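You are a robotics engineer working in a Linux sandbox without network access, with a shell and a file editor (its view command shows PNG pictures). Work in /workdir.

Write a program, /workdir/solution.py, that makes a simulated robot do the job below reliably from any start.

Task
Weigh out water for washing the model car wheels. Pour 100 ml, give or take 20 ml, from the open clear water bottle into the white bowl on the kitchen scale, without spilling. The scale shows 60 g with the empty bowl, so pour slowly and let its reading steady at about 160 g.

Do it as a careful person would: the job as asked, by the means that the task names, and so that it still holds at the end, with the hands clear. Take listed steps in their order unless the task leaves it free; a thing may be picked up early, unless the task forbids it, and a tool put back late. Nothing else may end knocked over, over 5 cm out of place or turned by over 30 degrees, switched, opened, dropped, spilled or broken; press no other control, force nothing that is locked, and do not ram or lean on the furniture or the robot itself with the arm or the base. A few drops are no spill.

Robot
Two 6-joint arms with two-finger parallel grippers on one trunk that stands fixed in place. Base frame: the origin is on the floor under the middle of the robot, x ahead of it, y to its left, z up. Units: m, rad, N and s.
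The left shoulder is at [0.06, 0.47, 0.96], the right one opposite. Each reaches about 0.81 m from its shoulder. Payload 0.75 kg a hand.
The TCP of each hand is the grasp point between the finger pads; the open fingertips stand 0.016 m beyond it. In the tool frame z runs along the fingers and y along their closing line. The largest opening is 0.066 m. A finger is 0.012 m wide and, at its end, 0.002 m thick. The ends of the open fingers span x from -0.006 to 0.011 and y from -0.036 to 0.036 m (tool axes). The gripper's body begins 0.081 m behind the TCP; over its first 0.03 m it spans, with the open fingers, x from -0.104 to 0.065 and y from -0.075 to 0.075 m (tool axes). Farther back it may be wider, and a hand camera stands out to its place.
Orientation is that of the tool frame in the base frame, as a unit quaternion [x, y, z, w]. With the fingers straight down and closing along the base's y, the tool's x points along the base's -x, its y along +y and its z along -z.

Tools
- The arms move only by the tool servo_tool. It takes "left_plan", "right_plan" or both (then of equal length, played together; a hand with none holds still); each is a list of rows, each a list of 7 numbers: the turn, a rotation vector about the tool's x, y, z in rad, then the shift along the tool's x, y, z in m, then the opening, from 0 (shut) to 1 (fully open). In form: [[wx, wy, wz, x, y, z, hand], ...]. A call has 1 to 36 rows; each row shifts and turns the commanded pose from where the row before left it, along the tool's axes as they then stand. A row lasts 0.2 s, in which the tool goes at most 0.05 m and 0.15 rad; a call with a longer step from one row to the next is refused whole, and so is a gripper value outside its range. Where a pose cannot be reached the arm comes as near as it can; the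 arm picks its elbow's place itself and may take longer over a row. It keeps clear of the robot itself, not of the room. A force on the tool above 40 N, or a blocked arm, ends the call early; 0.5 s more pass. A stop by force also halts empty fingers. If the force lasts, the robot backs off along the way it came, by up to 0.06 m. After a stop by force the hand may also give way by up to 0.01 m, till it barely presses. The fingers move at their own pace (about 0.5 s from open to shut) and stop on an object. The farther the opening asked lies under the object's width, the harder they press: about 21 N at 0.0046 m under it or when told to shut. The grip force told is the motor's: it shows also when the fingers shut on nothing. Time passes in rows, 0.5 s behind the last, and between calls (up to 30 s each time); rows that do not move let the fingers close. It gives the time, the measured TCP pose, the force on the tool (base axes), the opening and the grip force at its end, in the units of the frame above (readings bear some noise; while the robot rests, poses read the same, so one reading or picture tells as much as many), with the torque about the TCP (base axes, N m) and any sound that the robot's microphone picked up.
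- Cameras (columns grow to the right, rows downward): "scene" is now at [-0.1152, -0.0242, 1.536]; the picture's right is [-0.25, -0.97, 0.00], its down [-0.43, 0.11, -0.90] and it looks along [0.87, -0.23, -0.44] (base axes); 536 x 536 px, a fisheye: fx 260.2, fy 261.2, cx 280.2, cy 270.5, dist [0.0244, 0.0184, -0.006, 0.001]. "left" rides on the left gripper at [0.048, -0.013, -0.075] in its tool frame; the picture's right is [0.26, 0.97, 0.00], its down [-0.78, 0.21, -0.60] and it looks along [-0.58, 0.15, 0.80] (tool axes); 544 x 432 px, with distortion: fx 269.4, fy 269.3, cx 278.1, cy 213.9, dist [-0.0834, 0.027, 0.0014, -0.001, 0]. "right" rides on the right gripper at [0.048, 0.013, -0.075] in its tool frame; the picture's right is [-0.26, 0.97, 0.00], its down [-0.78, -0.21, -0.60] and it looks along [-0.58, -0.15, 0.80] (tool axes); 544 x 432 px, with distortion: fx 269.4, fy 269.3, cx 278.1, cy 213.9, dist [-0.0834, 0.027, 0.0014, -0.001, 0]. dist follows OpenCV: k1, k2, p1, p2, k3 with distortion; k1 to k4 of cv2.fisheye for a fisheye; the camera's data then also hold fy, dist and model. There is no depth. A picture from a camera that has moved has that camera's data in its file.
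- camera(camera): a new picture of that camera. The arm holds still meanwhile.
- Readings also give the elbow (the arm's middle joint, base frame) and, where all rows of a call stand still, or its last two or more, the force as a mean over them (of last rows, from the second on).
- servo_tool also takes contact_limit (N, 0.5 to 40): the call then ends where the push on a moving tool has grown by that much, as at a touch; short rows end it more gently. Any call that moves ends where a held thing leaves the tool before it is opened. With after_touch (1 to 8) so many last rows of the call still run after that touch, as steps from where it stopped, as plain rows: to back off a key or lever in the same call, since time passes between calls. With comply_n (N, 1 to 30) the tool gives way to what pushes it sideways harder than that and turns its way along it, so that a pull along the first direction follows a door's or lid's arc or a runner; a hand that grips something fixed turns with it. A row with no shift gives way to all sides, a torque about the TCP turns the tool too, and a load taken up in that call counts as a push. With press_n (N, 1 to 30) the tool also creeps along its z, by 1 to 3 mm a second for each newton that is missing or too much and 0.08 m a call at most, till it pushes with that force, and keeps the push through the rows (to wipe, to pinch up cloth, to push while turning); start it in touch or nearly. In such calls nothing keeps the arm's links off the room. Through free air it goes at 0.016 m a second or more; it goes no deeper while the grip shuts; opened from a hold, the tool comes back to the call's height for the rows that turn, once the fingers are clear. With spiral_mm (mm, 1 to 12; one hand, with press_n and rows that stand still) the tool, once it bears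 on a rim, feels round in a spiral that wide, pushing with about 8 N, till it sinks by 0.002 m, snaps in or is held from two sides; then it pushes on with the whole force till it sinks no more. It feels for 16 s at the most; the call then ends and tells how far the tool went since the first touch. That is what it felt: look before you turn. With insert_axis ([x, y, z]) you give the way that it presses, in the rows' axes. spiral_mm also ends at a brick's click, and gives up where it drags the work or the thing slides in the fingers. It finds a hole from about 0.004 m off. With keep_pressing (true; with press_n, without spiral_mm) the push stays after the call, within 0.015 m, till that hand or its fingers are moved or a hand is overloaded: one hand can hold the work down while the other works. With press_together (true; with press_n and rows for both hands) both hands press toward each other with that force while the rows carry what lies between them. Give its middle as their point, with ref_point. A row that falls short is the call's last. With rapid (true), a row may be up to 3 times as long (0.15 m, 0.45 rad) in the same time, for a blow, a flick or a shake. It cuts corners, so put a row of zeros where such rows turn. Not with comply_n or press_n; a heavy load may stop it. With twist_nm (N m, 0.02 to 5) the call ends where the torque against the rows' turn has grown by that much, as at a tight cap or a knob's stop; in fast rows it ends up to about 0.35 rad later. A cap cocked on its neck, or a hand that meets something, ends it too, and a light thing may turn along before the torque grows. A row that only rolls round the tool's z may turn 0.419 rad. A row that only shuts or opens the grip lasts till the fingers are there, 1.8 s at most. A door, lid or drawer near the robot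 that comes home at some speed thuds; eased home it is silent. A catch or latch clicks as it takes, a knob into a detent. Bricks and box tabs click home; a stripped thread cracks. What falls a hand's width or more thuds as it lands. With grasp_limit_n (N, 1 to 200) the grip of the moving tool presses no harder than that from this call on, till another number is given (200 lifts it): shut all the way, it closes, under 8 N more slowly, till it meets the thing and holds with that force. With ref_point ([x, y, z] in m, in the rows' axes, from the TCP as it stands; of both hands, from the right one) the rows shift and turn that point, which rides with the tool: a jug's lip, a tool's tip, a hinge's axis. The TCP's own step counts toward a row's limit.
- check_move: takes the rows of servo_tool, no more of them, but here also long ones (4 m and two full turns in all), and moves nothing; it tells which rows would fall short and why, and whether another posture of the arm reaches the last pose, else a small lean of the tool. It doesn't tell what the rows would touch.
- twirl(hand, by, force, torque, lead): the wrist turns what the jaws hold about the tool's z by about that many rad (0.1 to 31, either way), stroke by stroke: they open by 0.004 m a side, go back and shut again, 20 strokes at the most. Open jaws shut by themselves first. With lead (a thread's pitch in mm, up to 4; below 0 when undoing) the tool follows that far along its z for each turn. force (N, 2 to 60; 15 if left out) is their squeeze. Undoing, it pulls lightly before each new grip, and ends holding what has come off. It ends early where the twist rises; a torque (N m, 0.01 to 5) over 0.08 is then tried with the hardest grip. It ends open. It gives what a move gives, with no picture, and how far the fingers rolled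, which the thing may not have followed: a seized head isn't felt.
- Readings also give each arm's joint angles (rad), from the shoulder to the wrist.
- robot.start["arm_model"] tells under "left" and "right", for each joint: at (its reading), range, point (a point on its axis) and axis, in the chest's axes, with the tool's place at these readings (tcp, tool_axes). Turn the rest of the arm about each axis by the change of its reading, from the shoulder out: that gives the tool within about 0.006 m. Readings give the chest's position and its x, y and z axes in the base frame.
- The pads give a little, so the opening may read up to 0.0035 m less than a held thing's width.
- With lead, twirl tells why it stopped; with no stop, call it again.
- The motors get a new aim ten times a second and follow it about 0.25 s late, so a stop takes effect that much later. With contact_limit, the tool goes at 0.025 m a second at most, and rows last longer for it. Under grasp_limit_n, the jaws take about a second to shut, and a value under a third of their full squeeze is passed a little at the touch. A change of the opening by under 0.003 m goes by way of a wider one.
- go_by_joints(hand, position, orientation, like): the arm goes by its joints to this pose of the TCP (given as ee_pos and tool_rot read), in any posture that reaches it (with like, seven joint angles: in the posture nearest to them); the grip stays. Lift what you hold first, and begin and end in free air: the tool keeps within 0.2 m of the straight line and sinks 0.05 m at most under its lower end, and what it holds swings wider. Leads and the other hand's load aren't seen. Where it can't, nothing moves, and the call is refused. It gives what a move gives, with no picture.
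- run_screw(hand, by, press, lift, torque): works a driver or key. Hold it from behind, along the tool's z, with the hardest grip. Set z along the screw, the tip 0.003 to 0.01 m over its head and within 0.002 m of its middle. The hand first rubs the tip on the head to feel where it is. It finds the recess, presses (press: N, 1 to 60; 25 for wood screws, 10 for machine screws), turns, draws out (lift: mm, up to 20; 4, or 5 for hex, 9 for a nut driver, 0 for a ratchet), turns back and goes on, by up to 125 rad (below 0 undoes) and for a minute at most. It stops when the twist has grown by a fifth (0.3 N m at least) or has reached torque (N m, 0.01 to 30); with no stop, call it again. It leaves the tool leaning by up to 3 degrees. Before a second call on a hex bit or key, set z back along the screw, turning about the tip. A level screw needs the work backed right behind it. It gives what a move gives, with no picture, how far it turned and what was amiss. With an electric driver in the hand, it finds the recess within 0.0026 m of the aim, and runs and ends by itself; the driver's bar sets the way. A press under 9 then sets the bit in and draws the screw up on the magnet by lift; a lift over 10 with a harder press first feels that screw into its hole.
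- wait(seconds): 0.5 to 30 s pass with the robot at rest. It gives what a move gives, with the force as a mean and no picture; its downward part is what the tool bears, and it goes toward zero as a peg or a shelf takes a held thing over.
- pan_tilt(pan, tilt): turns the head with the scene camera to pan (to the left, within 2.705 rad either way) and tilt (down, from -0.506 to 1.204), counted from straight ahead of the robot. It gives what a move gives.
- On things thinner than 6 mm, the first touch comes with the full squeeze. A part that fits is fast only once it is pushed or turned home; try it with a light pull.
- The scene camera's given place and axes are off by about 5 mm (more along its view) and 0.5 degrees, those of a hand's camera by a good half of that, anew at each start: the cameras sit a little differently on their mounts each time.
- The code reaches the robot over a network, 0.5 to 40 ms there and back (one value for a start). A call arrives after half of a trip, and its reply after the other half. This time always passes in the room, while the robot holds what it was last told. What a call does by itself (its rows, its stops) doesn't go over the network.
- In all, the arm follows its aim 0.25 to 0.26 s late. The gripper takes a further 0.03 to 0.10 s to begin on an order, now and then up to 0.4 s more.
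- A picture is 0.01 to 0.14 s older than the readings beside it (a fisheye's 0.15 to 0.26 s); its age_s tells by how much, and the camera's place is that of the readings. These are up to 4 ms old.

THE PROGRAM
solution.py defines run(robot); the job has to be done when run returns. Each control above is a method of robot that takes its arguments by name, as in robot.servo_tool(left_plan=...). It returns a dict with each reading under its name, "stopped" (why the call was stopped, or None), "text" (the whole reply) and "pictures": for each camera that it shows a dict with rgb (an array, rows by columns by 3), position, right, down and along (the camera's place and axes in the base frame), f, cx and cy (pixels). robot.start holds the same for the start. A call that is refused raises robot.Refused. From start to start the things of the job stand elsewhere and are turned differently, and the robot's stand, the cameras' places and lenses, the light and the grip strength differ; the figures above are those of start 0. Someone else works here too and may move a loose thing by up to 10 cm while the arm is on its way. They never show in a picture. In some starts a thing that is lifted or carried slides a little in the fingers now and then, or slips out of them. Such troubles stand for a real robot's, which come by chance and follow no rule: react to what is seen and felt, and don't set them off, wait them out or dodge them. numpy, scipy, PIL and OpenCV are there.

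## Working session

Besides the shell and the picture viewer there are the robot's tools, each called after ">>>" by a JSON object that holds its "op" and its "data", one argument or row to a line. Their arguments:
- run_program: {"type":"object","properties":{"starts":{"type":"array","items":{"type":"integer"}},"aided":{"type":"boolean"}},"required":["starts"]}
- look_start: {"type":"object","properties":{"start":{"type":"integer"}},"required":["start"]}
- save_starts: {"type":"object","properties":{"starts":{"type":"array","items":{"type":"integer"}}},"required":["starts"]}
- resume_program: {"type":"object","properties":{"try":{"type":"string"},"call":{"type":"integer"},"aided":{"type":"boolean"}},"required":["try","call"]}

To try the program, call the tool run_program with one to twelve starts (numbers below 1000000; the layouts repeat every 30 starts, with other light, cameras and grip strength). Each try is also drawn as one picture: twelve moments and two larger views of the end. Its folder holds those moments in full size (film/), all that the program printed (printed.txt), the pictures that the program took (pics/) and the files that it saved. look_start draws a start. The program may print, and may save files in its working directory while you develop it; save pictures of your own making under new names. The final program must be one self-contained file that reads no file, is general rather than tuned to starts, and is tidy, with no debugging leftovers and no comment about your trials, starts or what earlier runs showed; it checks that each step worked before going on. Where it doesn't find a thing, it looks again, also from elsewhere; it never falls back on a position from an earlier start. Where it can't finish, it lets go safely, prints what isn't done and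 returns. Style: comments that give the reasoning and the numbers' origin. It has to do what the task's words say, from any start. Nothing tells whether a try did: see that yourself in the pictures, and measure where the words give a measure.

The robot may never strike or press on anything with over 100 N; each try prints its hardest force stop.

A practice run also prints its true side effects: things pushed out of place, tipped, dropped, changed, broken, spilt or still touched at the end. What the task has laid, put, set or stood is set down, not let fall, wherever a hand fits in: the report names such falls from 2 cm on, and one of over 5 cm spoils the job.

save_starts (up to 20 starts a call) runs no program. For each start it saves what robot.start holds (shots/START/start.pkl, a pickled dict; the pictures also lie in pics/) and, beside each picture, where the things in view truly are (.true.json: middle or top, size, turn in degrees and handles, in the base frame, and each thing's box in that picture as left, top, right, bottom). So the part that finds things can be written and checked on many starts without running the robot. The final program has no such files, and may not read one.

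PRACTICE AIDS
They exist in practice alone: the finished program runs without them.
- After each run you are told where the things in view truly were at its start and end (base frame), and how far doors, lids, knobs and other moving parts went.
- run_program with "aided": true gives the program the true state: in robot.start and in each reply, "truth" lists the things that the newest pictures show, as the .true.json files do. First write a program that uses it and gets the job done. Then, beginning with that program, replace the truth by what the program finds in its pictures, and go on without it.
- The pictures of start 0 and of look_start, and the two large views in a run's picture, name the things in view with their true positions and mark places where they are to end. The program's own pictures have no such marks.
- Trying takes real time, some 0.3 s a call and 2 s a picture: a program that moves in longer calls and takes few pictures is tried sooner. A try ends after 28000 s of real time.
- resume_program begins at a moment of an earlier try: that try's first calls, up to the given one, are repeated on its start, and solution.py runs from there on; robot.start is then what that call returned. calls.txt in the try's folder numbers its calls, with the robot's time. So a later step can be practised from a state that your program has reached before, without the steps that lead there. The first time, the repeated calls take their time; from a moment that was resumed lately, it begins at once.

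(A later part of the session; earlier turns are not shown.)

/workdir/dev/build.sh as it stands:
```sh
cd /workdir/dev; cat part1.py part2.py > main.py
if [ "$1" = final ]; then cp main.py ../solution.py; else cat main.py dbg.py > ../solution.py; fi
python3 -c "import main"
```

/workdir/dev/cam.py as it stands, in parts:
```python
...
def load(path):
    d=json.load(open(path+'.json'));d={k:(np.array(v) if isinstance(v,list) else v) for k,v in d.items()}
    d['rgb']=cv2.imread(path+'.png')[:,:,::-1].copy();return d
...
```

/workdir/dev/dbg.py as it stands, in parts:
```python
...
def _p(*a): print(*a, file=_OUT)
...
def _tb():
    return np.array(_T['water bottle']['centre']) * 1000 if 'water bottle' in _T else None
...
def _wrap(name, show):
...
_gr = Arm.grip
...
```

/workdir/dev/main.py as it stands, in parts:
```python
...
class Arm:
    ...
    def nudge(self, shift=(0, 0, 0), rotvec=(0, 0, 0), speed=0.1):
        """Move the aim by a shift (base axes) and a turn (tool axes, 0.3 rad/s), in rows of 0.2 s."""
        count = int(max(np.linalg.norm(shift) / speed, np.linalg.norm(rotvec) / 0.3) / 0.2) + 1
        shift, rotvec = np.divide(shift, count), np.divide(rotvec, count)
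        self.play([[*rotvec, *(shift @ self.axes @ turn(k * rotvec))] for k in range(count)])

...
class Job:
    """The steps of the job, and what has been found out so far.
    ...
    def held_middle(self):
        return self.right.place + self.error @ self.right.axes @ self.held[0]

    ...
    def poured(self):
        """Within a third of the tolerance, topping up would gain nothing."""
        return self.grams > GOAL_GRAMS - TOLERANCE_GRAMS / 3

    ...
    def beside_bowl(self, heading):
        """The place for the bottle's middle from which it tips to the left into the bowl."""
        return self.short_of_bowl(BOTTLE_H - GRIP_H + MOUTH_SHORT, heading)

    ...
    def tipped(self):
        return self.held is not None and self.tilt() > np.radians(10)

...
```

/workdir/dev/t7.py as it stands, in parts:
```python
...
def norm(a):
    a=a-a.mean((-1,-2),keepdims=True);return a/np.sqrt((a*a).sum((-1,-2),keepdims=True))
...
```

```bash
cd /workdir/dev; cat part2.py
```

```text
# -------------------------------------------------------------------- motion

class Arm:
    """One arm. Its joints stick, so it is steered by what it reads, not by what it was told."""

    def __init__(self, robot, side, readings):
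        self.robot, self.side, self.readings = robot, side, readings
        self.shut = False

    @property
    def place(self):
        return np.array(self.readings[f"{self.side}_ee_pos"])

    @property
    def axes(self):
        return Rotation.from_quat(self.readings[f"{self.side}_tool_rot"]).as_matrix()

    @property
    def opening(self):
        return self.readings[f"{self.side}_opening"]

    @property
    def slack(self):
        """Whether the shut fingers have lost their squeeze, which is 18 N at the least."""
        return self.readings[f"{self.side}_grip_force"] < 8

    def play(self, rows):
        for i in range(0, len(rows), 36):
            plan = [[*map(float, row), 0.0 if self.shut else 1.0] for row in rows[i:i + 36]]
            self.readings.update(self.robot.servo_tool(**{f"{self.side}_plan": plan}))
            if self.readings["stopped"]:
                break

    def grip(self, shut):
        self.shut = shut
        self.play(np.zeros((3, 6)))

    def nudge(self, shift=(0, 0, 0), rotvec=(0, 0, 0), speed=0.1):
        """Move the aim by a shift (base axes) and a turn (tool axes, 0.3 rad/s), in rows of 0.2 s."""
        count = int(max(np.linalg.norm(shift) / speed, np.linalg.norm(rotvec) / 0.3) / 0.2) + 1
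        shift, rotvec = np.divide(shift, count), np.divide(rotvec, count)
        self.play([[*rotvec, *(shift @ self.axes @ turn(k * rotvec))] for k in range(count)])

    def head_for(self, place, axes, speed=0.1):
        self.nudge(place - self.place, Rotation.from_matrix(self.axes.T @ axes).as_rotvec(), speed)

    def move_to(self, place, axes):
        """Go there, and again by what is left over, which takes up the joints' play."""
        for _ in range(4):
            if np.linalg.norm(place - self.place) < 0.005 and np.allclose(axes, self.axes, atol=0.03):
                return
            self.head_for(place, axes)
        if np.linalg.norm(place - self.place) > 0.025:
            raise Trouble(f"the {self.side} hand does not get to {place.round(3)}")

    def change_posture(self, place, axes, like):
        try:
            self.readings.update(self.robot.go_by_joints(
                hand=self.side, position=list(place), like=like,
                orientation=Rotation.from_matrix(axes).as_quat().tolist()))
        except self.robot.Refused:
            pass  # the straight way is left
        self.move_to(place, axes)


def pose_error(sightings):
    """The turn from the right hand's read axes to its true ones.

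    A sighting is the hand's (place, axes) and the bottle's (middle, axis) in the tool
    frame. The bottle stands upright, which tells the hand's tilt; and it stands
    still, so its seeming drift to the side as the hand comes nearer tells the yaw.
    """
    tilt = turn_onto(unit(sum(axes @ axis for _, axes, _, axis in sightings)), UP)
    sideways = sightings[-1][1][:, 1]
    drift = np.array([(place + tilt @ axes @ middle) @ sideways for place, axes, middle, _ in sightings])
    gaps = np.array([middle[2] for _, _, middle, _ in sightings])
    gaps -= gaps.mean()
    # Damped by (0.0007 m of noise / 0.05 rad of likely yaw) squared.
    return turn([0, 0, -(gaps @ drift) / (gaps @ gaps + 0.0002)]) @ tilt


def bottle_in_fingers(view, before, opening):
    """The held bottle's (middle, axis) in a tool-frame view, given how it lay before.

    Fingers that have closed in mean one of two things: the pads have ridden up the
    shoulder, or the body lies deeper between them. The bottle's height differs by
    0.05 between the two, so the picture has to tell which it is.
    """
    middle, axis = before
    narrowed = BODY_OPENING - opening
    on_shoulder = -min(SHOULDER_RISE + UP_PER_NARROWING * narrowed, RING_H - GRIP_H) * axis
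    if narrowed > 0.009:  # too narrow for the body, which would by then have met the camera
        return on_shoulder, axis

    # A label that shows only in part can pass for one that is higher or farther off. But
    # a true hold explains the opening to 1.5 mm, and ends with the fingertips, 0.016 ahead.
    def doubt(middles):
        low, _, ahead = middles.T
        up, deep = np.maximum(low - SHOULDER_RISE, 0), np.maximum(-ahead, 0)
        unexplained = np.abs(up / UP_PER_NARROWING + deep / DEEP_PER_NARROWING - narrowed)
        return (np.maximum(unexplained - 0.0015, 0) / 0.0015) ** 2 + (np.maximum(ahead, 0) / 0.025) ** 2

    if opening > HELD_OPENING:
        return (fit_bottle(view, middle, axis, 0.015, doubt) or fit_bottle(view, middle, axis, 0.045, doubt)
                or fit_bottle(view, on_shoulder, axis, 0.015, doubt) or before)
    # The one hold hides the label and the other the ring, so no match can show every cue.
    deeper = [[middle[0] + slide, 0, -DEEP_PER_NARROWING * narrowed] for slide in (0, 0.012, 0.024)]
    return ranked([match_bottle(view, guess, axis, 0.015, doubt) for guess in (on_shoulder, *deeper)])[0][0]


def approach_heading(bottle, bowl):
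    """As straight from the shoulder as leaves 0.012 between the hand and the bowl's rim."""
    back = np.linspace(0, 0.3, 31)[:, None]
    half_width = np.minimum(0.04 + 0.43 * back, 0.075)  # the open fingers widen to the body

    def room(heading):
        _, left, ahead = facing(heading).T
        flanks = np.vstack([bottle - back * ahead + side * half_width * left for side in (1, -1)])
        return min(np.linalg.norm((flanks - bowl)[:, :2], axis=1).min() - RIM_R, 0.012)

    return max(heading_from_shoulder(bottle) + np.radians(sorted(range(-24, 25, 2), key=abs)), key=room)


class Job:
    """The steps of the job, and what has been found out so far.

    The bowl is kept in the coordinates of the camera that found it. The bottle's home
    is kept in the right arm's, which differ from them by `offset`.
    """

    def __init__(self, robot):
        self.robot = robot
        self.readings = dict(robot.start)
        self.left, self.right = Arm(robot, "left", self.readings), Arm(robot, "right", self.readings)
        view = View(robot.start["pictures"]["right"])
        self.camera_axes, self.camera_places = self.right.axes.T @ view.axes, []
        self.in_tool_frame(view, calibrate=True)
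        self.error, self.offset = np.eye(3), np.zeros(3)
        self.lookout = self.bowl = self.heading = self.pour_heading = None
        self.home = self.home_heading = self.home_seen = None  # as the bottle was first taken
        self.held = None  # the bottle's (middle, axis) in the tool frame
        self.held_opening = self.anchor = self.display = None
        self.grams = EMPTY_GRAMS  # the last steady reading
        self.near_bottle = False

    # ---- looking

    def look(self, camera):
        return View(self.robot.camera(camera=camera)["pictures"][camera])

    def in_tool_frame(self, view, calibrate=False):
        """A view of the right camera, told in the tool frame.

        A glint on a finger can spoil one picture's measure of the camera's place, so the
        median of several counts.
        """
        view.eye, view.axes = CAMERA_IN_RIGHT_TOOL, self.camera_axes
        place = camera_place_in_tool(view) if calibrate else None
        if place is not None:
            self.camera_places.append(place)
        view.eye = np.median(self.camera_places or [view.eye], axis=0)
        return view

    def calibrated(self):
        """Whether three pictures agree on the camera's place; sound ones do to 0.5 mm."""
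        places = self.camera_places
        return len(places) > 2 and np.sum(np.abs(places - np.median(places, axis=0)).max(1) < 0.001) > 2

    def look_from_left_hand(self):
        """The left camera's view, with its pose set right by the bowl's rim."""
        view = self.look("left")
        centre, level = self.anchor
        view.eye, view.axes = self.bowl + level @ (view.eye - centre), level @ view.axes
        return view

    def overview(self):
        """A new view from where the things were found, so that the places in it compare."""
        camera, _, place = self.lookout
        if np.linalg.norm(place - self.left.place) > 0.015:
            self.left.move_to(place, LEFT_REST[1])
        return self.look(camera)

    def get_ready(self):
        """Both hands to where the head camera sees past them, the right one held level."""
        self.left.change_posture(*LEFT_REST, like=LEFT_POSTURE)
        self.right.change_posture(*RIGHT_REST, like=RIGHT_POSTURE)

    def find_things(self):
        """Find the bowl, and give the middle of the standing bottle."""
        self.right.move_to(*RIGHT_REST)
        for lookout in LOOKOUTS:
            self.lookout = lookout
            self.robot.pan_tilt(pan=lookout[1], tilt=HEAD_TILT)
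            view = self.overview()
            bowl, bottles = spot_bowl(view), spot_bottle(view)
            if bowl is not None and bottles:
                self.bowl = bowl
                return bottles[0]
        raise Trouble("the bowl and an upright bottle are not to be seen")

    # ---- taking the bottle

    def still_there(self, bottle):
        """Only if the bottle has not moved do two cameras' places for it belong together."""
        return any(np.linalg.norm(again - bottle) < 0.012 for again in spot_bottle(self.overview()))

    def sight_bottle(self, middle, slack):
        """The bottle's (middle, axis) in the tool frame, if its middle is near this place."""
        axes = self.error @ self.right.axes
        expected = (middle - self.right.place) @ axes
        view = self.in_tool_frame(self.look("right"), calibrate=expected[2] > 0.05)
        seen = fit_bottle(view, expected, UP @ axes, slack)
        return seen if seen and np.abs(seen[0] - expected).max() < slack else None

    def first_sight(self, bottle):
        """The bottle's middle by the arm's own measure, which may be 0.08 off the head's."""
        hand = self.right
        # A little high, as the hand may hang lower than it reads; dipped, to see the whole label.
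        place = bottle - 0.18 * facing(self.heading)[:, 2] + 0.015 * UP
        for swing in np.radians([0, 12, -12]):  # from 0.07 to the side, a finger hides the ring
            hand.move_to(place, facing(self.heading + swing, np.radians(15)))
            self.near_bottle, self.error = True, np.eye(3)
            seen = self.sight_bottle(bottle, 0.11)
            if not self.still_there(bottle):
                break
            if seen is not None:
                self.error = turn_onto(hand.axes @ seen[1], UP)
                return hand.place + self.error @ hand.axes @ seen[0]
        return None

    def close_in(self, middle, gap):
        """Move the hand till the bottle's middle should lie `gap` ahead of it."""
        hand, axes = self.right, facing(self.heading)
        if gap > 0.05:
            hand.head_for(middle - gap * axes[:, 2], self.error.T @ axes)
        else:
            # This near, turns and needless changes of height would only shake the aim.
            shift = middle - gap * (self.error @ hand.axes)[:, 2] - hand.place
            shift[2] *= abs(shift[2]) > 0.004
            hand.nudge(shift, speed=0.025)

    def approach(self, bottle):
        """Bring the open fingers round the bottle; False if it does not stay where it was seen."""
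        hand = self.right
        self.heading = approach_heading(bottle, self.bowl)
        middle = untouched = self.first_sight(bottle)
        if middle is None:
            return False
        sightings = []
        for gap, side_play, height_play in APPROACH:
            for tries in range(8):
                self.close_in(middle, gap)
                # The arm's error changes with its posture, most of all as the hand comes level.
                seen = self.sight_bottle(middle, 0.015 if sightings else 0.04)
                if seen is None or not (sightings or self.still_there(bottle)):
                    return False
                if gap > 0.03:
                    sightings.append((hand.place, hand.axes, *seen))
                    self.error = pose_error(sightings)
                    untouched = hand.place + self.error @ hand.axes @ seen[0]
                middle = hand.place + self.error @ hand.axes @ seen[0]
                # A finger that drags the bottle tips it, and from 6 degrees on it would jam.
                lean = angle_between(self.error @ hand.axes @ seen[1], UP)
                if np.linalg.norm((middle - untouched)[:2]) > 0.007 or lean > np.radians(3):
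                    return False
                low, aside, ahead = seen[0]
                lined_up = abs(aside) < side_play * (1 + tries / 4) and abs(low) < height_play
                if lined_up and (gap > 0.1 or self.calibrated()) and (gap > 0 or ahead < 0.003):
                    break
            else:
                return False
        return True

    def withdraw(self):
        """Open fingers straight back from the bottle, and a little upward, as the arm sags."""
        if self.near_bottle:
            back = -(self.error @ self.right.axes)[:, 2]
            self.right.nudge(0.04 * back + 0.012 * UP, speed=0.03)
            self.right.nudge(0.09 * back + 0.012 * UP)
            self.near_bottle = False

    def take_bottle(self, bottle):
        """Grip the bottle; False, with the hand clear of it again, if that has not worked."""
        if self.approach(bottle):
            self.right.grip(shut=True)
            if self.right.opening > HELD_OPENING:
                self.held = np.zeros(3), np.array([-1.0, 0, 0])
                self.see_hold()
                self.offset = self.held_middle() - bottle
                if self.home is None:
                    self.home, self.home_seen = self.held_middle(), bottle
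                    self.home_heading = self.heading
                return True
            self.right.grip(shut=False)
        self.withdraw()
        return False

    def held_middle(self):
        return self.right.place + self.error @ self.right.axes @ self.held[0]

    def held_axis(self):
        return self.error @ self.right.axes @ self.held[1]

    def see_hold(self):
        """See how the bottle lies in the fingers now."""
        self.held_opening = self.right.opening
        view = self.in_tool_frame(self.look("right"))
        self.held = bottle_in_fingers(view, self.held, self.held_opening)

    def check_hold(self):
        """Raise Slipped if the bottle is loose, or has slid so far that its foot may be dragging."""
        before = self.held[0]
        self.see_hold()
        if self.right.slack or self.hand_empty() or np.linalg.norm(self.held[0] - before) > 0.018:
            raise Slipped

    def hand_empty(self):
        return self.right.opening < 2 * MOUTH_R - 0.004

    def hold_is_sound(self):
        """Small slides are allowed for in the aim; after larger ones the grip is in doubt."""
        (low, _, ahead), axis = self.held
        return abs(low) < 0.018 and abs(ahead) < 0.01 and abs(axis[2]) < np.sin(np.radians(12))

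    # ---- the scale

    def watch_scale(self):
        """Put the left camera where it sees both the bowl and the display."""
        self.stand_upright()
        hand = self.left
        for change in ([0, 0, 0], [-0.02, -0.02, 0.02], [-0.01, 0.03, 0.03]):
            bowl = spot_bowl(self.overview())  # it may have been moved since it was last seen
            self.bowl = self.bowl if bowl is None else bowl
            hand.move_to(self.bowl + WATCH_PLACE + change, WATCH_AXES)
            view = self.look("left")
            rim = fit_bowl(view, self.bowl)
            if rim is None or np.linalg.norm(rim[0] - self.bowl) > 0.08:  # more than the arm errs
                continue
            # The hand lies some degrees off its reading, enough for a finger to hide the
            # display or a part of the rim. So turn it about the camera, and look again.
            swing = turn_onto(unit(self.bowl - view.eye), unit(rim[0] - view.eye))
            hand.move_to(view.eye + swing @ (hand.place - view.eye), swing @ hand.axes)
            rim = fit_bowl(self.look("left"), rim[0])
            if rim is None:
                continue
            self.anchor = rim[0], turn_onto(rim[1], UP)
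            self.display = find_display(self.look_from_left_hand(), self.bowl)
            if self.display is not None:
                return
        raise Trouble("the scale's display cannot be read")

    def grams_in(self, view):
        grams, match = read_display(view, self.display)
        return grams if match > 0.75 else None  # good readings match by over 0.9

    def weigh(self):
        """Read the scale till it has stayed the same for a second."""
        before = None
        for _ in range(10):
            grams = self.grams_in(self.look_from_left_hand())
            if grams is None:
                self.watch_scale()
            elif before is None or abs(grams - before) > 1:
                self.readings.update(self.robot.wait(seconds=0.8))
            elif grams < self.grams - 5:
                raise Trouble(f"the scale shows {grams} g, where {self.grams} g should be on it")
            else:
                self.grams = grams
                return
            before = grams
        raise Trouble("the scale's reading does not steady")

    def poured(self):
        """Within a third of the tolerance, topping up would gain nothing."""
        return self.grams > GOAL_GRAMS - TOLERANCE_GRAMS / 3

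    # ---- carrying and pouring

    def carry(self, middle, axes):
        """Bring the bottle's middle to a place and the hand to these (true) axes.

        It goes in strides, each of which checks the hold and mends the height. When the
        shoulder joint changes direction, the hand would else stray by 0.025 up or down.
        """
        hand = self.right
        start, start_axes = self.held_middle(), self.error @ hand.axes
        rotvec = Rotation.from_matrix(start_axes.T @ axes).as_rotvec()
        strides = int(max(np.linalg.norm(middle - start) / 0.02, np.linalg.norm(rotvec) / 0.12)) + 1
        lag = np.zeros(3)
        for k in range(1, strides + 5):
            part = min(k / strides, 1)
            next_axes = start_axes @ turn(part * rotvec)
            place = start + part * (middle - start) - next_axes @ self.held[0]
            hand.head_for(place, self.error.T @ next_axes, speed=0.05)
            self.check_hold()
            lag += place - hand.place
            arrived = part == 1 and np.linalg.norm(middle - self.held_middle()) < 0.004
            # The joints' play explains a lag of 0.035; beyond that, something is in the way.
            if arrived or np.linalg.norm(lag) > 0.055:
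                break

    def shift_bottle(self, shift):
        """Carry it by a shift, turned as it is, unless that is within the joints' play."""
        if np.linalg.norm(shift) > 0.007:
            self.carry(self.held_middle() + shift, self.error @ self.right.axes)

    def aloft(self, place):
        return at_height(place, self.home[2] + LIFT)

    def lift(self):
        self.shift_bottle(self.aloft(self.held_middle()) - self.held_middle())

    def short_of_bowl(self, distance, heading):
        """The place at carrying height that lies so far to the right of the bowl's middle."""
        return self.aloft(self.bowl + self.offset - distance * facing(heading)[:, 1])

    def beside_bowl(self, heading):
        """The place for the bottle's middle from which it tips to the left into the bowl."""
        return self.short_of_bowl(BOTTLE_H - GRIP_H + MOUTH_SHORT, heading)

    def bring_to_bowl(self):
        # Turned to the right of the arm's line, so that the bottle's foot swings out
        # towards the table's front edge and not into what stands at the back.
        self.pour_heading = heading_from_shoulder(self.beside_bowl(self.heading)) - np.radians(12)
        place = self.beside_bowl(self.pour_heading)
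        self.lift()
        self.carry(place, facing(self.pour_heading))
        if np.linalg.norm(place - self.held_middle()) > 0.015:
            raise Trouble("the arm does not get the bottle to the bowl")

    def tilt(self):
        """How far the hand is rolled to the left, towards the bowl."""
        axes = self.error @ self.right.axes
        return np.arctan2(-axes[2, 1], -axes[2, 0])

    def tipped(self):
        return self.held is not None and self.tilt() > np.radians(10)

    def roll_to(self, tilt):
        """Roll the wrist alone, which leaves the other joints where they have settled."""
        self.right.nudge(rotvec=[0, 0, self.tilt() - tilt])

    def mouth_miss(self, view, slack):
        """How far the left camera sees the mouth beside its reckoned place, or None if unseen."""
        reckoned = self.held_middle() + (RING_H - GRIP_H) * self.held_axis() - self.offset
        ring = fit_ring(view, reckoned, self.held_axis(), slack)
        if ring is None:
            return None
        # Depth comes from the ring's size alone and may be 0.015 off, so it counts half.
        miss, ray = ring - reckoned, unit(reckoned - view.eye)
        return at_height(miss - 0.5 * (miss @ ray) * ray, 0)

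    def aim_mouth(self):
        """With the bottle tipped too little to pour, get the mouth over the bowl and see that it is."""
        self.roll_to(DRY_TILT)
        self.check_hold()
        for _ in range(4):
            level = self.error @ self.right.axes @ turn([0, 0, self.tilt() - np.pi / 2])
            mouth = self.right.place + level @ (self.held[0] + (BOTTLE_H - GRIP_H) * self.held[1])
            self.shift_bottle(self.short_of_bowl(MOUTH_SHORT, self.pour_heading) - mouth)
            miss = self.mouth_miss(self.look_from_left_hand(), 0.05)
            # The reckoning and this check are each good to 0.01, and the bowl has 0.04 to
            # spare; so the reckoning stands where glare hides the ring.
            if miss is None or np.linalg.norm(miss) < 0.018:
                return
            self.offset -= miss
        raise Trouble("the mouth does not come over the bowl")

    def pour_a_while(self):
        """Tip in small steps, no faster than the scale follows; tip back at the goal or in doubt."""
        log = []
        for _ in range(120):  # 100 ml take some 45 steps
            view = self.look_from_left_hand()
            grams, miss = self.grams_in(view), self.mouth_miss(view, 0.03)
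            if grams is None or (log and grams < log[-1][1] - 5):
                break
            if miss is not None and np.linalg.norm(miss) > 0.03:
                break
            log.append((self.readings["t"], grams))
            then, earlier = log[max(len(log) - 3, 0)]
            flow = (grams - earlier) / max(log[-1][0] - then, 0.5)
            if grams + 0.5 * flow >= GOAL_GRAMS:  # half a second passes till the flow stops
                break
            if self.tilt() > MAX_TILT:
                raise Trouble("no more water comes out of the bottle")
            # Near level, one degree more lets out 19 ml within some 2 s.
            if grams <= log[0][1] + 1:
                step = 3 if self.tilt() < np.radians(76) else 0.7
            else:
                step = 0.35 if flow < np.clip((GOAL_GRAMS - grams) / 5, 1.5, 5) else 0
            self.right.nudge(rotvec=[0, 0, -np.radians(step)])
            if self.right.slack or self.right.opening < self.held_opening - 0.003:  # it is sliding
                break
        self.roll_to(DRY_TILT)
        self.check_hold()

    def pour(self):
        """Pour till the scale is steady near the goal, or the grip is in doubt."""
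        self.watch_scale()
        for _ in range(8):
            self.weigh()
            if not self.poured() and not self.tipped():
                self.bring_to_bowl()
            if self.poured() or not self.hold_is_sound():
                return
            self.aim_mouth()
            self.pour_a_while()
        raise Trouble("the pouring was broken off again and again")

    # ---- putting the bottle back

    def stand_upright(self):
        """Roll a tipped bottle back, from where its foot clears the bowl and the scale."""
        if self.tipped():
            if self.tilt() > DRY_TILT + np.radians(3):
                self.roll_to(DRY_TILT)
            middle = self.right.place + facing(self.pour_heading) @ self.held[0]
            self.shift_bottle(self.beside_bowl(self.pour_heading) - middle)
            self.roll_to(0)
            self.check_hold()

    def carry_upright(self, middle, axes):
        """Carry it with the hand turned from these axes by as much as the bottle leans in it."""
        self.carry(middle, turn_onto(axes @ self.held[1], UP) @ axes)

    def on_table(self, place):
        """At the height at which it was taken, the table bears the bottle again; 2 mm make sure."""
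        return at_height(place, self.home[2] - 0.002)

    def put_back(self):
        """Stand the held bottle where it was taken, turned as it was."""
        self.stand_upright()
        self.lift()
        for place in (self.aloft(self.home), self.on_table(self.home)):
            self.carry_upright(place, facing(self.home_heading))

    def set_down(self):
        """Stand it where it is, just off the scale: a poor hold may not last the way back."""
        self.stand_upright()
        away = at_height(self.held_middle() - self.offset - self.bowl, 0)
        self.shift_bottle(max(CLEAR_OF_SCALE - np.linalg.norm(away), 0) * unit(away))
        self.carry_upright(self.on_table(self.held_middle()), self.error @ self.right.axes)

    def bottle_stands(self):
        """Upright, and lower than the arm's sag could still hold it off the table."""
        upright = angle_between(self.held_axis(), UP) < np.radians(15)
        return upright and self.held_middle()[2] < self.home[2] + SAG

    def let_go(self):
        """Open the hand, but only once the bottle stands on the table or is gone from it."""
        for _ in range(4):
            self.readings.update(self.robot.wait(seconds=0.5))  # measure the hold at rest
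            self.see_hold()
            if self.hand_empty() or self.bottle_stands():
                break
            try:
                if self.hold_is_sound():
                    self.put_back()
                else:
                    self.set_down()
            except Slipped:
                pass
        self.right.grip(shut=False)
        self.held = None
        # A finger that brushes back along the body spins the bottle. So rise to where it
        # is narrow first: 0.065, and 0.025 more for the joints' play.
        self.right.nudge(0.09 * UP, speed=0.04)
        self.withdraw()

    # ---- the whole job

    def do(self):
        """Take, pour, put back; and again from the start for whatever a slip has left undone."""
        self.get_ready()
        for _ in range(10):
            bottle = self.find_things()
            if self.poured() and np.linalg.norm(bottle - self.home_seen) < 0.03:
                return
            if self.take_bottle(bottle):
                try:
                    if not self.poured():
                        self.pour()
                    self.put_back()
                except Slipped:
                    pass
                self.let_go()
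        raise Trouble("the bottle could not be taken and held")

    def clear_away(self):
        """Leave the bottle standing and both hands clear, wherever the job has got to."""
        if self.held is not None:
            self.let_go()
        self.withdraw()
        self.right.move_to(*RIGHT_REST)
        self.left.move_to(*LEFT_REST)


def run(robot):
    job = Job(robot)
    for step in (job.do, job.clear_away):
        try:
            step()
        except (Trouble, robot.Refused) as trouble:
            print(f"Not done: {trouble}.")
    weighed = job.grams - EMPTY_GRAMS
    if abs(job.grams - GOAL_GRAMS) <= TOLERANCE_GRAMS:
        print(f"The scale has steadied at {job.grams} g: {weighed} ml are in the bowl.")
    else:
        print(f"Not done: {weighed} ml have been weighed out instead of {GOAL_GRAMS - EMPTY_GRAMS}.")
```

```bash
cd /workdir/dev; cat dbg.py; echo ------; cat tail_deep.py; echo ------; cat audit.py; echo -----; cat fin.py
```

```text
# ======================= DEBUG TAIL =======================
import pickle, io
np.set_printoptions(precision=1, suppress=True, linewidth=220)
_LOG = []; _T = {}; _OUT = io.StringIO()
def _p(*a): print(*a, file=_OUT)
class _Proxy:
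    def __init__(s, robot): s.r = robot; s.start = robot.start; s.Refused = robot.Refused; s.rec('start', robot.start, {})
    def rec(s, tag, r, kw):
        for t in r.get('truth', []):
            n = t['name']
            if n in _T and n not in ('white-spoked wheel',) and np.linalg.norm(np.subtract(t['centre'], _T[n]['centre'])) > (0.03 if n == 'water bottle' else 0.002) and (n != 'water bottle' or _T.get('open', 1) > 0.062):
                _p('MOVED', len(_LOG), n, _T[n]['centre'], t['centre'])
            _T[n] = t
        if 'right_opening' in r: _T['open'] = r['right_opening']
        q = {k: v for k, v in r.items() if k not in ('pictures', 'arm_model')}
        q['pictures'] = {c: {k: v for k, v in p.items() if k != 'rgb'} for c, p in r.get('pictures', {}).items()}
        _LOG.append((tag, kw, q))
        if r.get('stopped'): _p('STOPPED', len(_LOG) - 1, tag, r['stopped'])
        if 'heard' in r.get('text', '').lower() or 'sound' in r.get('text', '').lower() or 'thud' in r.get('text', '').lower(): _p('SOUND', len(_LOG) - 1, [l for l in r['text'].splitlines() if any(w in l.lower() for w in ('heard', 'sound', 'thud'))])
        return r
    def __getattr__(s, n):
        return lambda **kw: s.rec(n, getattr(s.r, n)(**kw), kw)
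def _tb():
    return np.array(_T['water bottle']['centre']) * 1000 if 'water bottle' in _T else None
def _yaw(): return _T['water bottle'].get('yaw') if 'water bottle' in _T else None
def _wrap(name, show):
    f = getattr(Job, name)
    def g(self, *a, **k):
        out = None
        try:
            out = f(self, *a, **k); return out
        except BaseException as e:
            out = repr(e); raise
        finally:
            try:
                t = show(self, out) if not isinstance(out, str) else [out]
                if t: _p(f'{len(_LOG)-1:3d} t={self.readings["t"]:5.1f} {name}', *t)
            except Exception as e: _p(name, 'dbg', repr(e))
    setattr(Job, name, g)
_wrap('approach', lambda s, o: [o, 'camera y', (np.array(s.camera_places) - CAMERA_IN_RIGHT_TOOL)[:, 1] * 1000])
_wrap('find_things', lambda s, o: [s.lookout[:2], o * 1000, 'true', _tb(), _yaw(), 'bowl', s.bowl * 1000])
_wrap('sight_bottle', lambda s, o: [o and o[0] * 1000, o and np.degrees(o[1][1:]), _tb(), _yaw()])
_wrap('still_there', lambda s, o: [] if o else [o])
_wrap('take_bottle', lambda s, o: [o, 'heading', np.degrees(s.heading).round(), 'err', np.degrees(Rotation.from_matrix(s.error).as_rotvec()), 'offset', s.offset * 1000, 'held', s.held and s.held[0] * 1000, 'true', _tb(), _yaw()])
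_wrap('carry', lambda s, o: [s.held[0] * 1000, np.degrees(s.held[1][1:]), 'open', s.right.opening, 'mid', (s.held_middle() - s.offset) * 1000, 'true', _tb(), 'F', np.array(s.readings['right_contact_force'])])
_wrap('watch_scale', lambda s, o: [s.bowl * 1000, (s.anchor[0] - s.bowl) * 1000, np.degrees(Rotation.from_matrix(s.anchor[1]).as_rotvec()), (s.display[:2] - s.bowl[:2]) * 1000, s.display[3:] * 100])
_M = []
def _miss(s, o):
    _M.append(None if o is None else o[:2] * 1000)
    if len(_M) > 1 and s.tilt() > DRY_TILT + 0.03: return []
    if 'wash bowl' not in _T: return [np.degrees(s.tilt()).round(), _M[-1]]
    true = _tb() - 6.5 * s.held_axis() - at_height(np.array(_T['wash bowl']['centre']), RIM_Z) * 1000
    return [np.degrees(s.tilt()).round(), _M[-1], 'true miss', true - (s.held_middle() - s.offset - s.bowl) * 1000]
_wrap('mouth_miss', _miss)
_wrap('let_go', lambda s, o: [_tb(), _yaw()])
_gi = Job.grams_in; _G = []
def _g(s, v):
    o = _gi(s, v); _G.append(f'{np.degrees(s.tilt()):.1f}:{o}'); return o
Job.grams_in = _g
def _flush(s, o):
    t = ' '.join(_G); _G.clear(); m = np.array([x for x in _M if x is not None] or [[np.nan] * 2]); n = len(_M); _M.clear()
    return [t, '| ring', len(m), 'of', n, m.min(0), m.max(0)]
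_wrap('weigh', lambda s, o: [s.grams])
_wrap('pour_a_while', _flush)
_sh = Job.see_hold
def _s(s):
    b = s.held; _sh(s)
    if s.held is b or np.linalg.norm(s.held[0] - b[0]) > 0.004 or angle_between(s.held[1], b[1]) > 0.06:
        _p('   ', len(_LOG) - 1, 'hold', 'UNSEEN' if s.held is b else '', b[0] * 1000, '->', s.held[0] * 1000, np.degrees(s.held[1][1:]), 'open', s.right.opening, 'tilt', np.degrees(s.tilt()).round(), 'true', _tb())
Job.see_hold = _s
_gr = Arm.grip
def _grip(s, shut):
    if not shut and s.shut:
        t = _T.get('water bottle', {})
        _p('RELEASE', len(_LOG) - 1, 'open', s.opening, 'true', _tb(), 'tilt', t.get('tilt'), t.get('foot_top_z'))
    _gr(s, shut)
Arm.grip = _grip
_run = run
def run(robot):
    try: _run(_Proxy(robot))
    finally:
        pickle.dump(_LOG, open('log2.pkl', 'wb')); open('debug.txt', 'w').write(_OUT.getvalue())
------

# first grip made too deep or too high on purpose, without the program knowing
_tk = Job.take_bottle; _ONCE = []
def _take(s, bottle):
    ok = _tk(s, bottle)
    if ok and not _ONCE:
        case = int(round(_T['water bottle']['yaw'])) if 'water bottle' in _T else 0
        low, ahead, force_pour = min({113: (0, -15, False), -113: (0, -17, True), 136: (0, -24, False), -53: (56, 0, False)}.items(), key=lambda kv: abs(kv[0] - case))[1]
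        _ONCE.append(1); _p('INJECT', low, ahead, force_pour)
        hand = s.right; goal = hand.place - hand.axes @ np.array([low, 0, ahead]) / 1000
        _gr(hand, False)
        for _ in range(3):
            if np.linalg.norm(goal - hand.place) > 0.002: hand.nudge(goal - hand.place, speed=0.03)
        _gr(hand, True)
        if force_pour:
            s.see_hold(); Job.fit_to_pour = lambda s: True
    return ok
Job.take_bottle = _take
------
import sys,glob,json,cv2,numpy as np
from multiprocessing import Pool
from main import *
cam=np.array([[-0.26,0.97,0.0],[-0.78,-0.21,-0.60],[-0.58,-0.15,0.80]]).T
def one(d):
    C=[l.split()[3] for l in open(d+'/calls.txt')]
    P=[f for f in sorted(glob.glob(d+'/pics/*.png')) if not f.split('/')[-1].startswith('000')]
    idx=[i for i,c in enumerate(C) if c=='camera'];assert len(idx)==len(P),(d,len(idx),len(P))
    j0=json.load(open(d+'/pics/000_right.json'));j=dict(j0);S=[];held=False;before=None;out=[]
    for n,(i,f) in enumerate(zip(idx,P)):
        if not f.endswith('right.png'): continue
        try: j.update(json.load(open(f[:-3]+'json')))
        except Exception: pass
        j.setdefault('f',j.get('fx'));v=View(dict(j,rgb=np.ascontiguousarray(cv2.imread(f)[...,::-1])))
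        eye,axes=v.eye.copy(),v.axes.copy();v.axes=Rotation.from_matrix(cam).as_matrix();v.eye=CAMERA_IN_RIGHT_TOOL
        after=0
        while i+1+after<len(C) and C[i+1+after]=='servo_tool': after+=1
        # the picture after a grip is followed by the overview and then the left camera
        nxt=[p.split('_')[-1] for p in P[n+1:n+3]]
        if not held and (nxt!=['scene.png','left.png']): continue
        o=fit_bottle(v,np.zeros(3),np.array([-1.,0,0]),0.015) or fit_bottle(v,np.zeros(3),np.array([-1.,0,0]),0.045)
        if o is None: out.append('UNSEEN@%d'%(i+1));continue
        z=(eye+axes@v.axes.T@(o[0]-v.eye))[2]*1000;m=o[0]*1000
        if not held: held=True;z0=z;m0=m;top=0;slide=0
        top=max(top,z-z0);slide=max(slide,np.hypot(*(m-m0)[[0,2]]))
        if after>=4:
            out.append('[release@%d height %+.0f top %.0f slid %.0f (down %.0f, out %.0f)]'%(i+1,z-z0,top,slide,(m-m0)[0],(m-m0)[2]));held=False
    return d[-4:]+' '+' '.join(out)+(' STILL HELD?' if held else '')
with Pool(2) as p:
    for l in p.imap(one,sorted(sum([glob.glob('/workdir/runs/'+a) for a in sys.argv[1:]],[]))): print(l,flush=True)
-----
import glob,cv2,sys,numpy as np
A=[];B=[]
for d in sorted(glob.glob('/workdir/runs/'+sys.argv[1])):
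    f=sorted(glob.glob(d+'/pics/*_left.png'))[-1];im=cv2.imread(f)[100:400,120:480]
    cv2.putText(im,d[-4:]+' '+f[-12:-9],(4,18),0,0.6,(0,255,255),2);A.append(im)
    f=sorted(glob.glob(d+'/pics/*_scene.png'))[-1];im=cv2.resize(cv2.imread(f)[180:350,150:450],None,fx=1.2,fy=1.2,interpolation=cv2.INTER_CUBIC)
    cv2.putText(im,d[-4:]+' end',(4,18),0,0.6,(0,255,255),2);B.append(im)
cv2.imwrite(sys.argv[2],np.vstack([np.hstack(x) for x in (A[:5],B[:5],A[5:],B[5:])]))
```

```bash
cd /workdir/dev; cat > tail_inj.py <<'EOF'

# practice only: loosen the own grip at a chosen moment, to exercise the recovery paths
_CASE = {}
_ck = Job.check_hold
def _case(s):
    if not _CASE:
        seed = int(abs(np.sum(s.robot.start['left_ee_pos']) + np.sum(s.robot.start['right_ee_pos'])) * 1e4)
        _CASE.update(k=seed % 6, n=0, done=False)
        _p('INJECT case', _CASE['k'])
    return _CASE['k']
def _loosen(s, move):
    hand = s.right
    _p('INJECT', len(_LOG) - 1, 'loosen, move', move, 'true', _tb())
    _gr(hand, False)
    if np.any(move): hand.nudge(hand.axes @ np.array(move) / 1000, speed=0.03)
    _gr(hand, True)
    _CASE['done'] = True
def _check(s):
    k = _case(s)
    if not _CASE['done'] and not s.tipped():
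        height = s.held_middle()[2] - s.home[2]
        dist = np.linalg.norm((s.held_middle() - s.home)[:2])
        near = np.linalg.norm((s.held_middle() - s.offset - s.bowl)[:2])
        if k == 0 and not s.poured() and height > 0.025 and dist > 0.03: _loosen(s, [0, 0, 0])
        elif k == 1 and not s.poured() and height > 0.025 and s.pour_heading is not None and np.linalg.norm(s.held_middle() - s.beside_bowl(s.pour_heading)) < 0.012: _loosen(s, [0, 0, 0])
        elif k == 2 and s.poured() and height > 0.025: _loosen(s, [0, 0, 0])
        elif k == 3 and s.poured() and height > 0.025 and dist < 0.045: _loosen(s, [0, 0, 0])
        elif k == 4 and not s.poured() and height > 0.025 and dist > 0.03: _loosen(s, [0, 0, -16])
        elif k == 5 and not s.poured() and height > 0.025 and dist > 0.03: _loosen(s, [-30, 0, 0])
    _ck(s)
Job.check_hold = _check
_wrap('set_down', lambda s, o: ['true', _tb()])
_wrap('put_back', lambda s, o: ['true', _tb()])
EOF
sh build.sh; cat main.py dbg.py tail_inj.py > ../solution.py; cd ..; python3 -c "import solution"; 
python3 - <<'EOF'
import pickle,glob,numpy as np
for f in sorted(glob.glob('/workdir/shots/*/start.pkl'),key=lambda f:int(f.split('/')[-2])):
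    s=pickle.load(open(f,'rb'))
    print(f.split('/')[-2], int(abs(np.sum(s['left_ee_pos'])+np.sum(s['right_ee_pos']))*1e4)%6, end=' | ')
EOF
```

```text
0 4 | 1 4 | 2 2 | 3 1 | 4 5 | 5 2 | 6 3 | 7 3 | 8 2 | 9 1 | 10 4 | 11 2 | 12 0 | 13 1 | 14 0 | 15 0 | 16 4 | 17 0 | 18 0 | 19 5 | 20 3 | 21 1 | 22 4 | 23 1 | 24 4 | 25 1 | 26 5 | 27 3 | 28 0 | 29 5 | 
```

>>> {"op": "run_program", "data": {
  "starts": [12,3,2,6,0,4,9,8],
  "aided": true
}}

```text
start 12: the program ran to its end; ended at 143 s after 167 calls; force stops 0; side effects: none; picture: runs/040_start12/film.png
truly, at the start (base frame, m): water bottle middle [0.614, -0.13, 0.906], turned 118.0 degrees; wash bowl middle [0.549, 0.011, 0.849], turned -135.0 degrees; kitchen scale tare button middle [0.514, -0.101, 0.819], slid to -0.0 (shut 0.0, open 0.002); kitchen scale middle [0.536, -0.001, 0.809], turned -45.0 degrees
truly, at the end (base frame, m): water bottle middle [0.617, -0.13, 0.906], turned 119.0 degrees; wash bowl middle [0.549, 0.011, 0.849], turned -135.0 degrees; kitchen scale tare button middle [0.514, -0.101, 0.819], slid to -0.0 (shut 0.0, open 0.002); soldering iron cord middle [0.699, -0.246, 0.808]; soldering station heat dial middle [0.755, -0.15, 0.887], turned to 0.0 degrees (shut 0.0, open 270.0); kitchen scale middle [0.536, -0.001, 0.809], turned -45.0 degrees; soldering station middle [0.791, -0.157, 0.84], turned -45.0 degrees
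truly, parts that move: kitchen scale tare button slides from 0 (shut) to 2 (open) mm: -0 at the start, -0 to -0 on the way, -0 at the end; soldering station heat dial turns from 0 (shut) to 270 (open) degrees: 0 at the start, 0 to 0 on the way, 0 at the end
The scale has steadied at 157 g: 97 ml are in the bowl.

start 3: the program ran to its end; ended at 283 s after 285 calls; force stops 0; side effects: none; picture: runs/040_start3/film.png
truly, at the start (base frame, m): water bottle middle [0.664, -0.17, 0.906], turned -53.0 degrees; wash bowl middle [0.619, 0.011, 0.849], turned -135.0 degrees; kitchen scale tare button middle [0.585, -0.101, 0.819], slid to -0.0 (shut 0.0, open 0.002); kitchen scale middle [0.607, -0.001, 0.809], turned -45.0 degrees
truly, at the end (base frame, m): water bottle middle [0.664, -0.172, 0.906], turned -57.0 degrees; wash bowl middle [0.62, 0.011, 0.849], turned -135.0 degrees; kitchen scale tare button middle [0.585, -0.101, 0.819], slid to -0.0 (shut 0.0, open 0.002); kitchen scale middle [0.607, -0.001, 0.809], turned -45.0 degrees
truly, parts that move: kitchen scale tare button slides from 0 (shut) to 2 (open) mm: -0 at the start, -0 to -0 on the way, -0 at the end; soldering station heat dial turns from 0 (shut) to 270 (open) degrees: 0 at the start, 0 to 0 on the way, 0 at the end
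The scale has steadied at 155 g: 95 ml are in the bowl.

start 2: the program ran to its end; ended at 192 s after 202 calls; force stops 0; side effects: none; picture: runs/040_start2/film.png
truly, at the start (base frame, m): water bottle middle [0.64, -0.179, 0.906], turned -41.0 degrees; wash bowl middle [0.584, 0.047, 0.849], turned -135.0 degrees; kitchen scale tare button middle [0.549, -0.066, 0.819], slid to -0.0 (shut 0.0, open 0.002); kitchen scale middle [0.571, 0.034, 0.809], turned -45.0 degrees
truly, at the end (base frame, m): water bottle middle [0.64, -0.18, 0.906], turned -61.0 degrees; wash bowl middle [0.584, 0.047, 0.849], turned -135.0 degrees; kitchen scale tare button middle [0.549, -0.066, 0.819], slid to -0.0 (shut 0.0, open 0.002); kitchen scale middle [0.571, 0.034, 0.809], turned -45.0 degrees; soldering station heat dial middle [0.791, -0.115, 0.887], turned to 0.0 degrees (shut 0.0, open 270.0)
truly, parts that move: kitchen scale tare button slides from 0 (shut) to 2 (open) mm: -0 at the start, -0 to -0 on the way, -0 at the end; soldering station heat dial turns from 0 (shut) to 270 (open) degrees: 0 at the start, 0 to 0 on the way, 0 at the end; top sideboard drawer slides from 0 (shut) to 308 (open) mm: 0 at the start, 0 to 0 on the way, 0 at the end
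The scale has steadied at 154 g: 94 ml are in the bowl.

start 6: the program ran to its end; ended at 191 s after 203 calls; force stops 0; side effects: none; picture: runs/040_start6/film.png
truly, at the start (base frame, m): water bottle middle [0.584, -0.184, 0.906], turned 167.0 degrees; wash bowl middle [0.549, 0.011, 0.849], turned -135.0 degrees; kitchen scale middle [0.536, -0.001, 0.809], turned -45.0 degrees; kitchen scale tare button middle [0.514, -0.101, 0.819], slid to -0.0 (shut 0.0, open 0.002)
truly, at the end (base frame, m): water bottle middle [0.586, -0.184, 0.906], turned 157.0 degrees; wash bowl middle [0.549, 0.011, 0.849], turned -135.0 degrees; kitchen scale tare button middle [0.514, -0.101, 0.819], slid to -0.0 (shut 0.0, open 0.002); soldering station heat dial middle [0.755, -0.15, 0.887], turned to 0.0 degrees (shut 0.0, open 270.0); kitchen scale middle [0.536, -0.001, 0.809], turned -45.0 degrees; soldering station middle [0.791, -0.157, 0.84], turned -45.0 degrees
truly, parts that move: kitchen scale tare button slides from 0 (shut) to 2 (open) mm: -0 at the start, -0 to -0 on the way, -0 at the end; soldering station heat dial turns from 0 (shut) to 270 (open) degrees: 0 at the start, 0 to 0 on the way, 0 at the end
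The scale has steadied at 160 g: 100 ml are in the bowl.

start 0: the program ran to its end; ended at 313 s after 315 calls; force stops 0; side effects: none; picture: runs/040_start0/film.png
truly, at the start (base frame, m): water bottle middle [0.638, -0.106, 0.906], turned 52.0 degrees; wash bowl middle [0.619, 0.082, 0.849], turned -135.0 degrees; kitchen scale tare button middle [0.585, -0.03, 0.819], slid to -0.0 (shut 0.0, open 0.002); kitchen scale middle [0.607, 0.069, 0.809], turned -45.0 degrees
truly, at the end (base frame, m): water bottle middle [0.636, -0.106, 0.906], turned 46.0 degrees; wash bowl middle [0.619, 0.082, 0.849], turned -135.0 degrees; kitchen scale tare button middle [0.585, -0.03, 0.819], slid to -0.0 (shut 0.0, open 0.002); kitchen scale middle [0.607, 0.069, 0.809], turned -45.0 degrees
truly, parts that move: kitchen scale tare button slides from 0 (shut) to 2 (open) mm: -0 at the start, -0 to -0 on the way, -0 at the end; soldering station heat dial turns from 0 (shut) to 270 (open) degrees: 0 at the start, 0 to 0 on the way, 0 at the end
The scale has steadied at 155 g: 95 ml are in the bowl.

start 4: the program ran to its end; ended at 191 s after 209 calls; force stops 0; side effects: none; picture: runs/040_start4/film.png
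truly, at the start (base frame, m): water bottle middle [0.569, -0.173, 0.906], turned 6.0 degrees; wash bowl middle [0.549, 0.011, 0.849], turned -135.0 degrees; kitchen scale tare button middle [0.514, -0.101, 0.819], slid to -0.0 (shut 0.0, open 0.002); kitchen scale middle [0.536, -0.001, 0.809], turned -45.0 degrees
truly, at the end (base frame, m): water bottle middle [0.57, -0.17, 0.906], turned 15.0 degrees; wash bowl middle [0.549, 0.011, 0.849], turned -135.0 degrees; kitchen scale tare button middle [0.514, -0.101, 0.819], slid to -0.0 (shut 0.0, open 0.002); soldering station heat dial middle [0.755, -0.15, 0.887], turned to 0.0 degrees (shut 0.0, open 270.0); kitchen scale middle [0.536, -0.001, 0.809], turned -45.0 degrees; soldering station middle [0.791, -0.157, 0.84], turned -45.0 degrees; lid middle [0.813, -0.389, 0.806], turned -135.0 degrees
truly, parts that move: kitchen scale tare button slides from 0 (shut) to 2 (open) mm: -0 at the start, -0 to -0 on the way, -0 at the end; soldering station heat dial turns from 0 (shut) to 270 (open) degrees: 0 at the start, 0 to 0 on the way, 0 at the end
The scale has steadied at 157 g: 97 ml are in the bowl.

start 9: the program ran to its end; ended at 219 s after 225 calls; force stops 0; side effects: none; picture: runs/040_start9/film.png
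truly, at the start (base frame, m): water bottle middle [0.667, -0.091, 0.906], turned 43.0 degrees; wash bowl middle [0.584, 0.047, 0.849], turned -135.0 degrees; kitchen scale tare button middle [0.549, -0.066, 0.819], slid to -0.0 (shut 0.0, open 0.002); kitchen scale middle [0.571, 0.034, 0.809], turned -45.0 degrees
truly, at the end (base frame, m): water bottle middle [0.668, -0.091, 0.906], turned 36.0 degrees; wash bowl middle [0.584, 0.047, 0.849], turned -135.0 degrees; kitchen scale tare button middle [0.549, -0.066, 0.819], slid to -0.0 (shut 0.0, open 0.002); soldering iron cord middle [0.735, -0.21, 0.808]; kitchen scale middle [0.571, 0.034, 0.809], turned -45.0 degrees
truly, parts that move: kitchen scale tare button slides from 0 (shut) to 2 (open) mm: -0 at the start, -0 to -0 on the way, -0 at the end; soldering station heat dial turns from 0 (shut) to 270 (open) degrees: 0 at the start, 0 to 0 on the way, 0 at the end
The scale has steadied at 156 g: 96 ml are in the bowl.

start 8: the program ran to its end; ended at 201 s after 206 calls; force stops 0; side effects: none; picture: runs/040_start8/film.png
truly, at the start (base frame, m): water bottle middle [0.617, -0.151, 0.906], turned -114.0 degrees; wash bowl middle [0.584, 0.047, 0.849], turned -135.0 degrees; kitchen scale middle [0.571, 0.034, 0.809], turned -45.0 degrees
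truly, at the end (base frame, m): water bottle middle [0.616, -0.153, 0.906], turned -115.0 degrees; wash bowl middle [0.584, 0.047, 0.849], turned -135.0 degrees; kitchen scale tare button middle [0.549, -0.066, 0.819], slid to -0.0 (shut 0.0, open 0.002); kitchen scale middle [0.571, 0.034, 0.809], turned -45.0 degrees; soldering station heat dial middle [0.791, -0.115, 0.887], turned to 0.0 degrees (shut 0.0, open 270.0)
truly, parts that move: soldering station heat dial turns from 0 (shut) to 270 (open) degrees: 0 at the start, 0 to 0 on the way, 0 at the end; kitchen scale tare button slides from 0 (shut) to 2 (open) mm: -0 at the start, -0 to -0 on the way, -0 at the end
The scale has steadied at 164 g: 104 ml are in the bowl.
```

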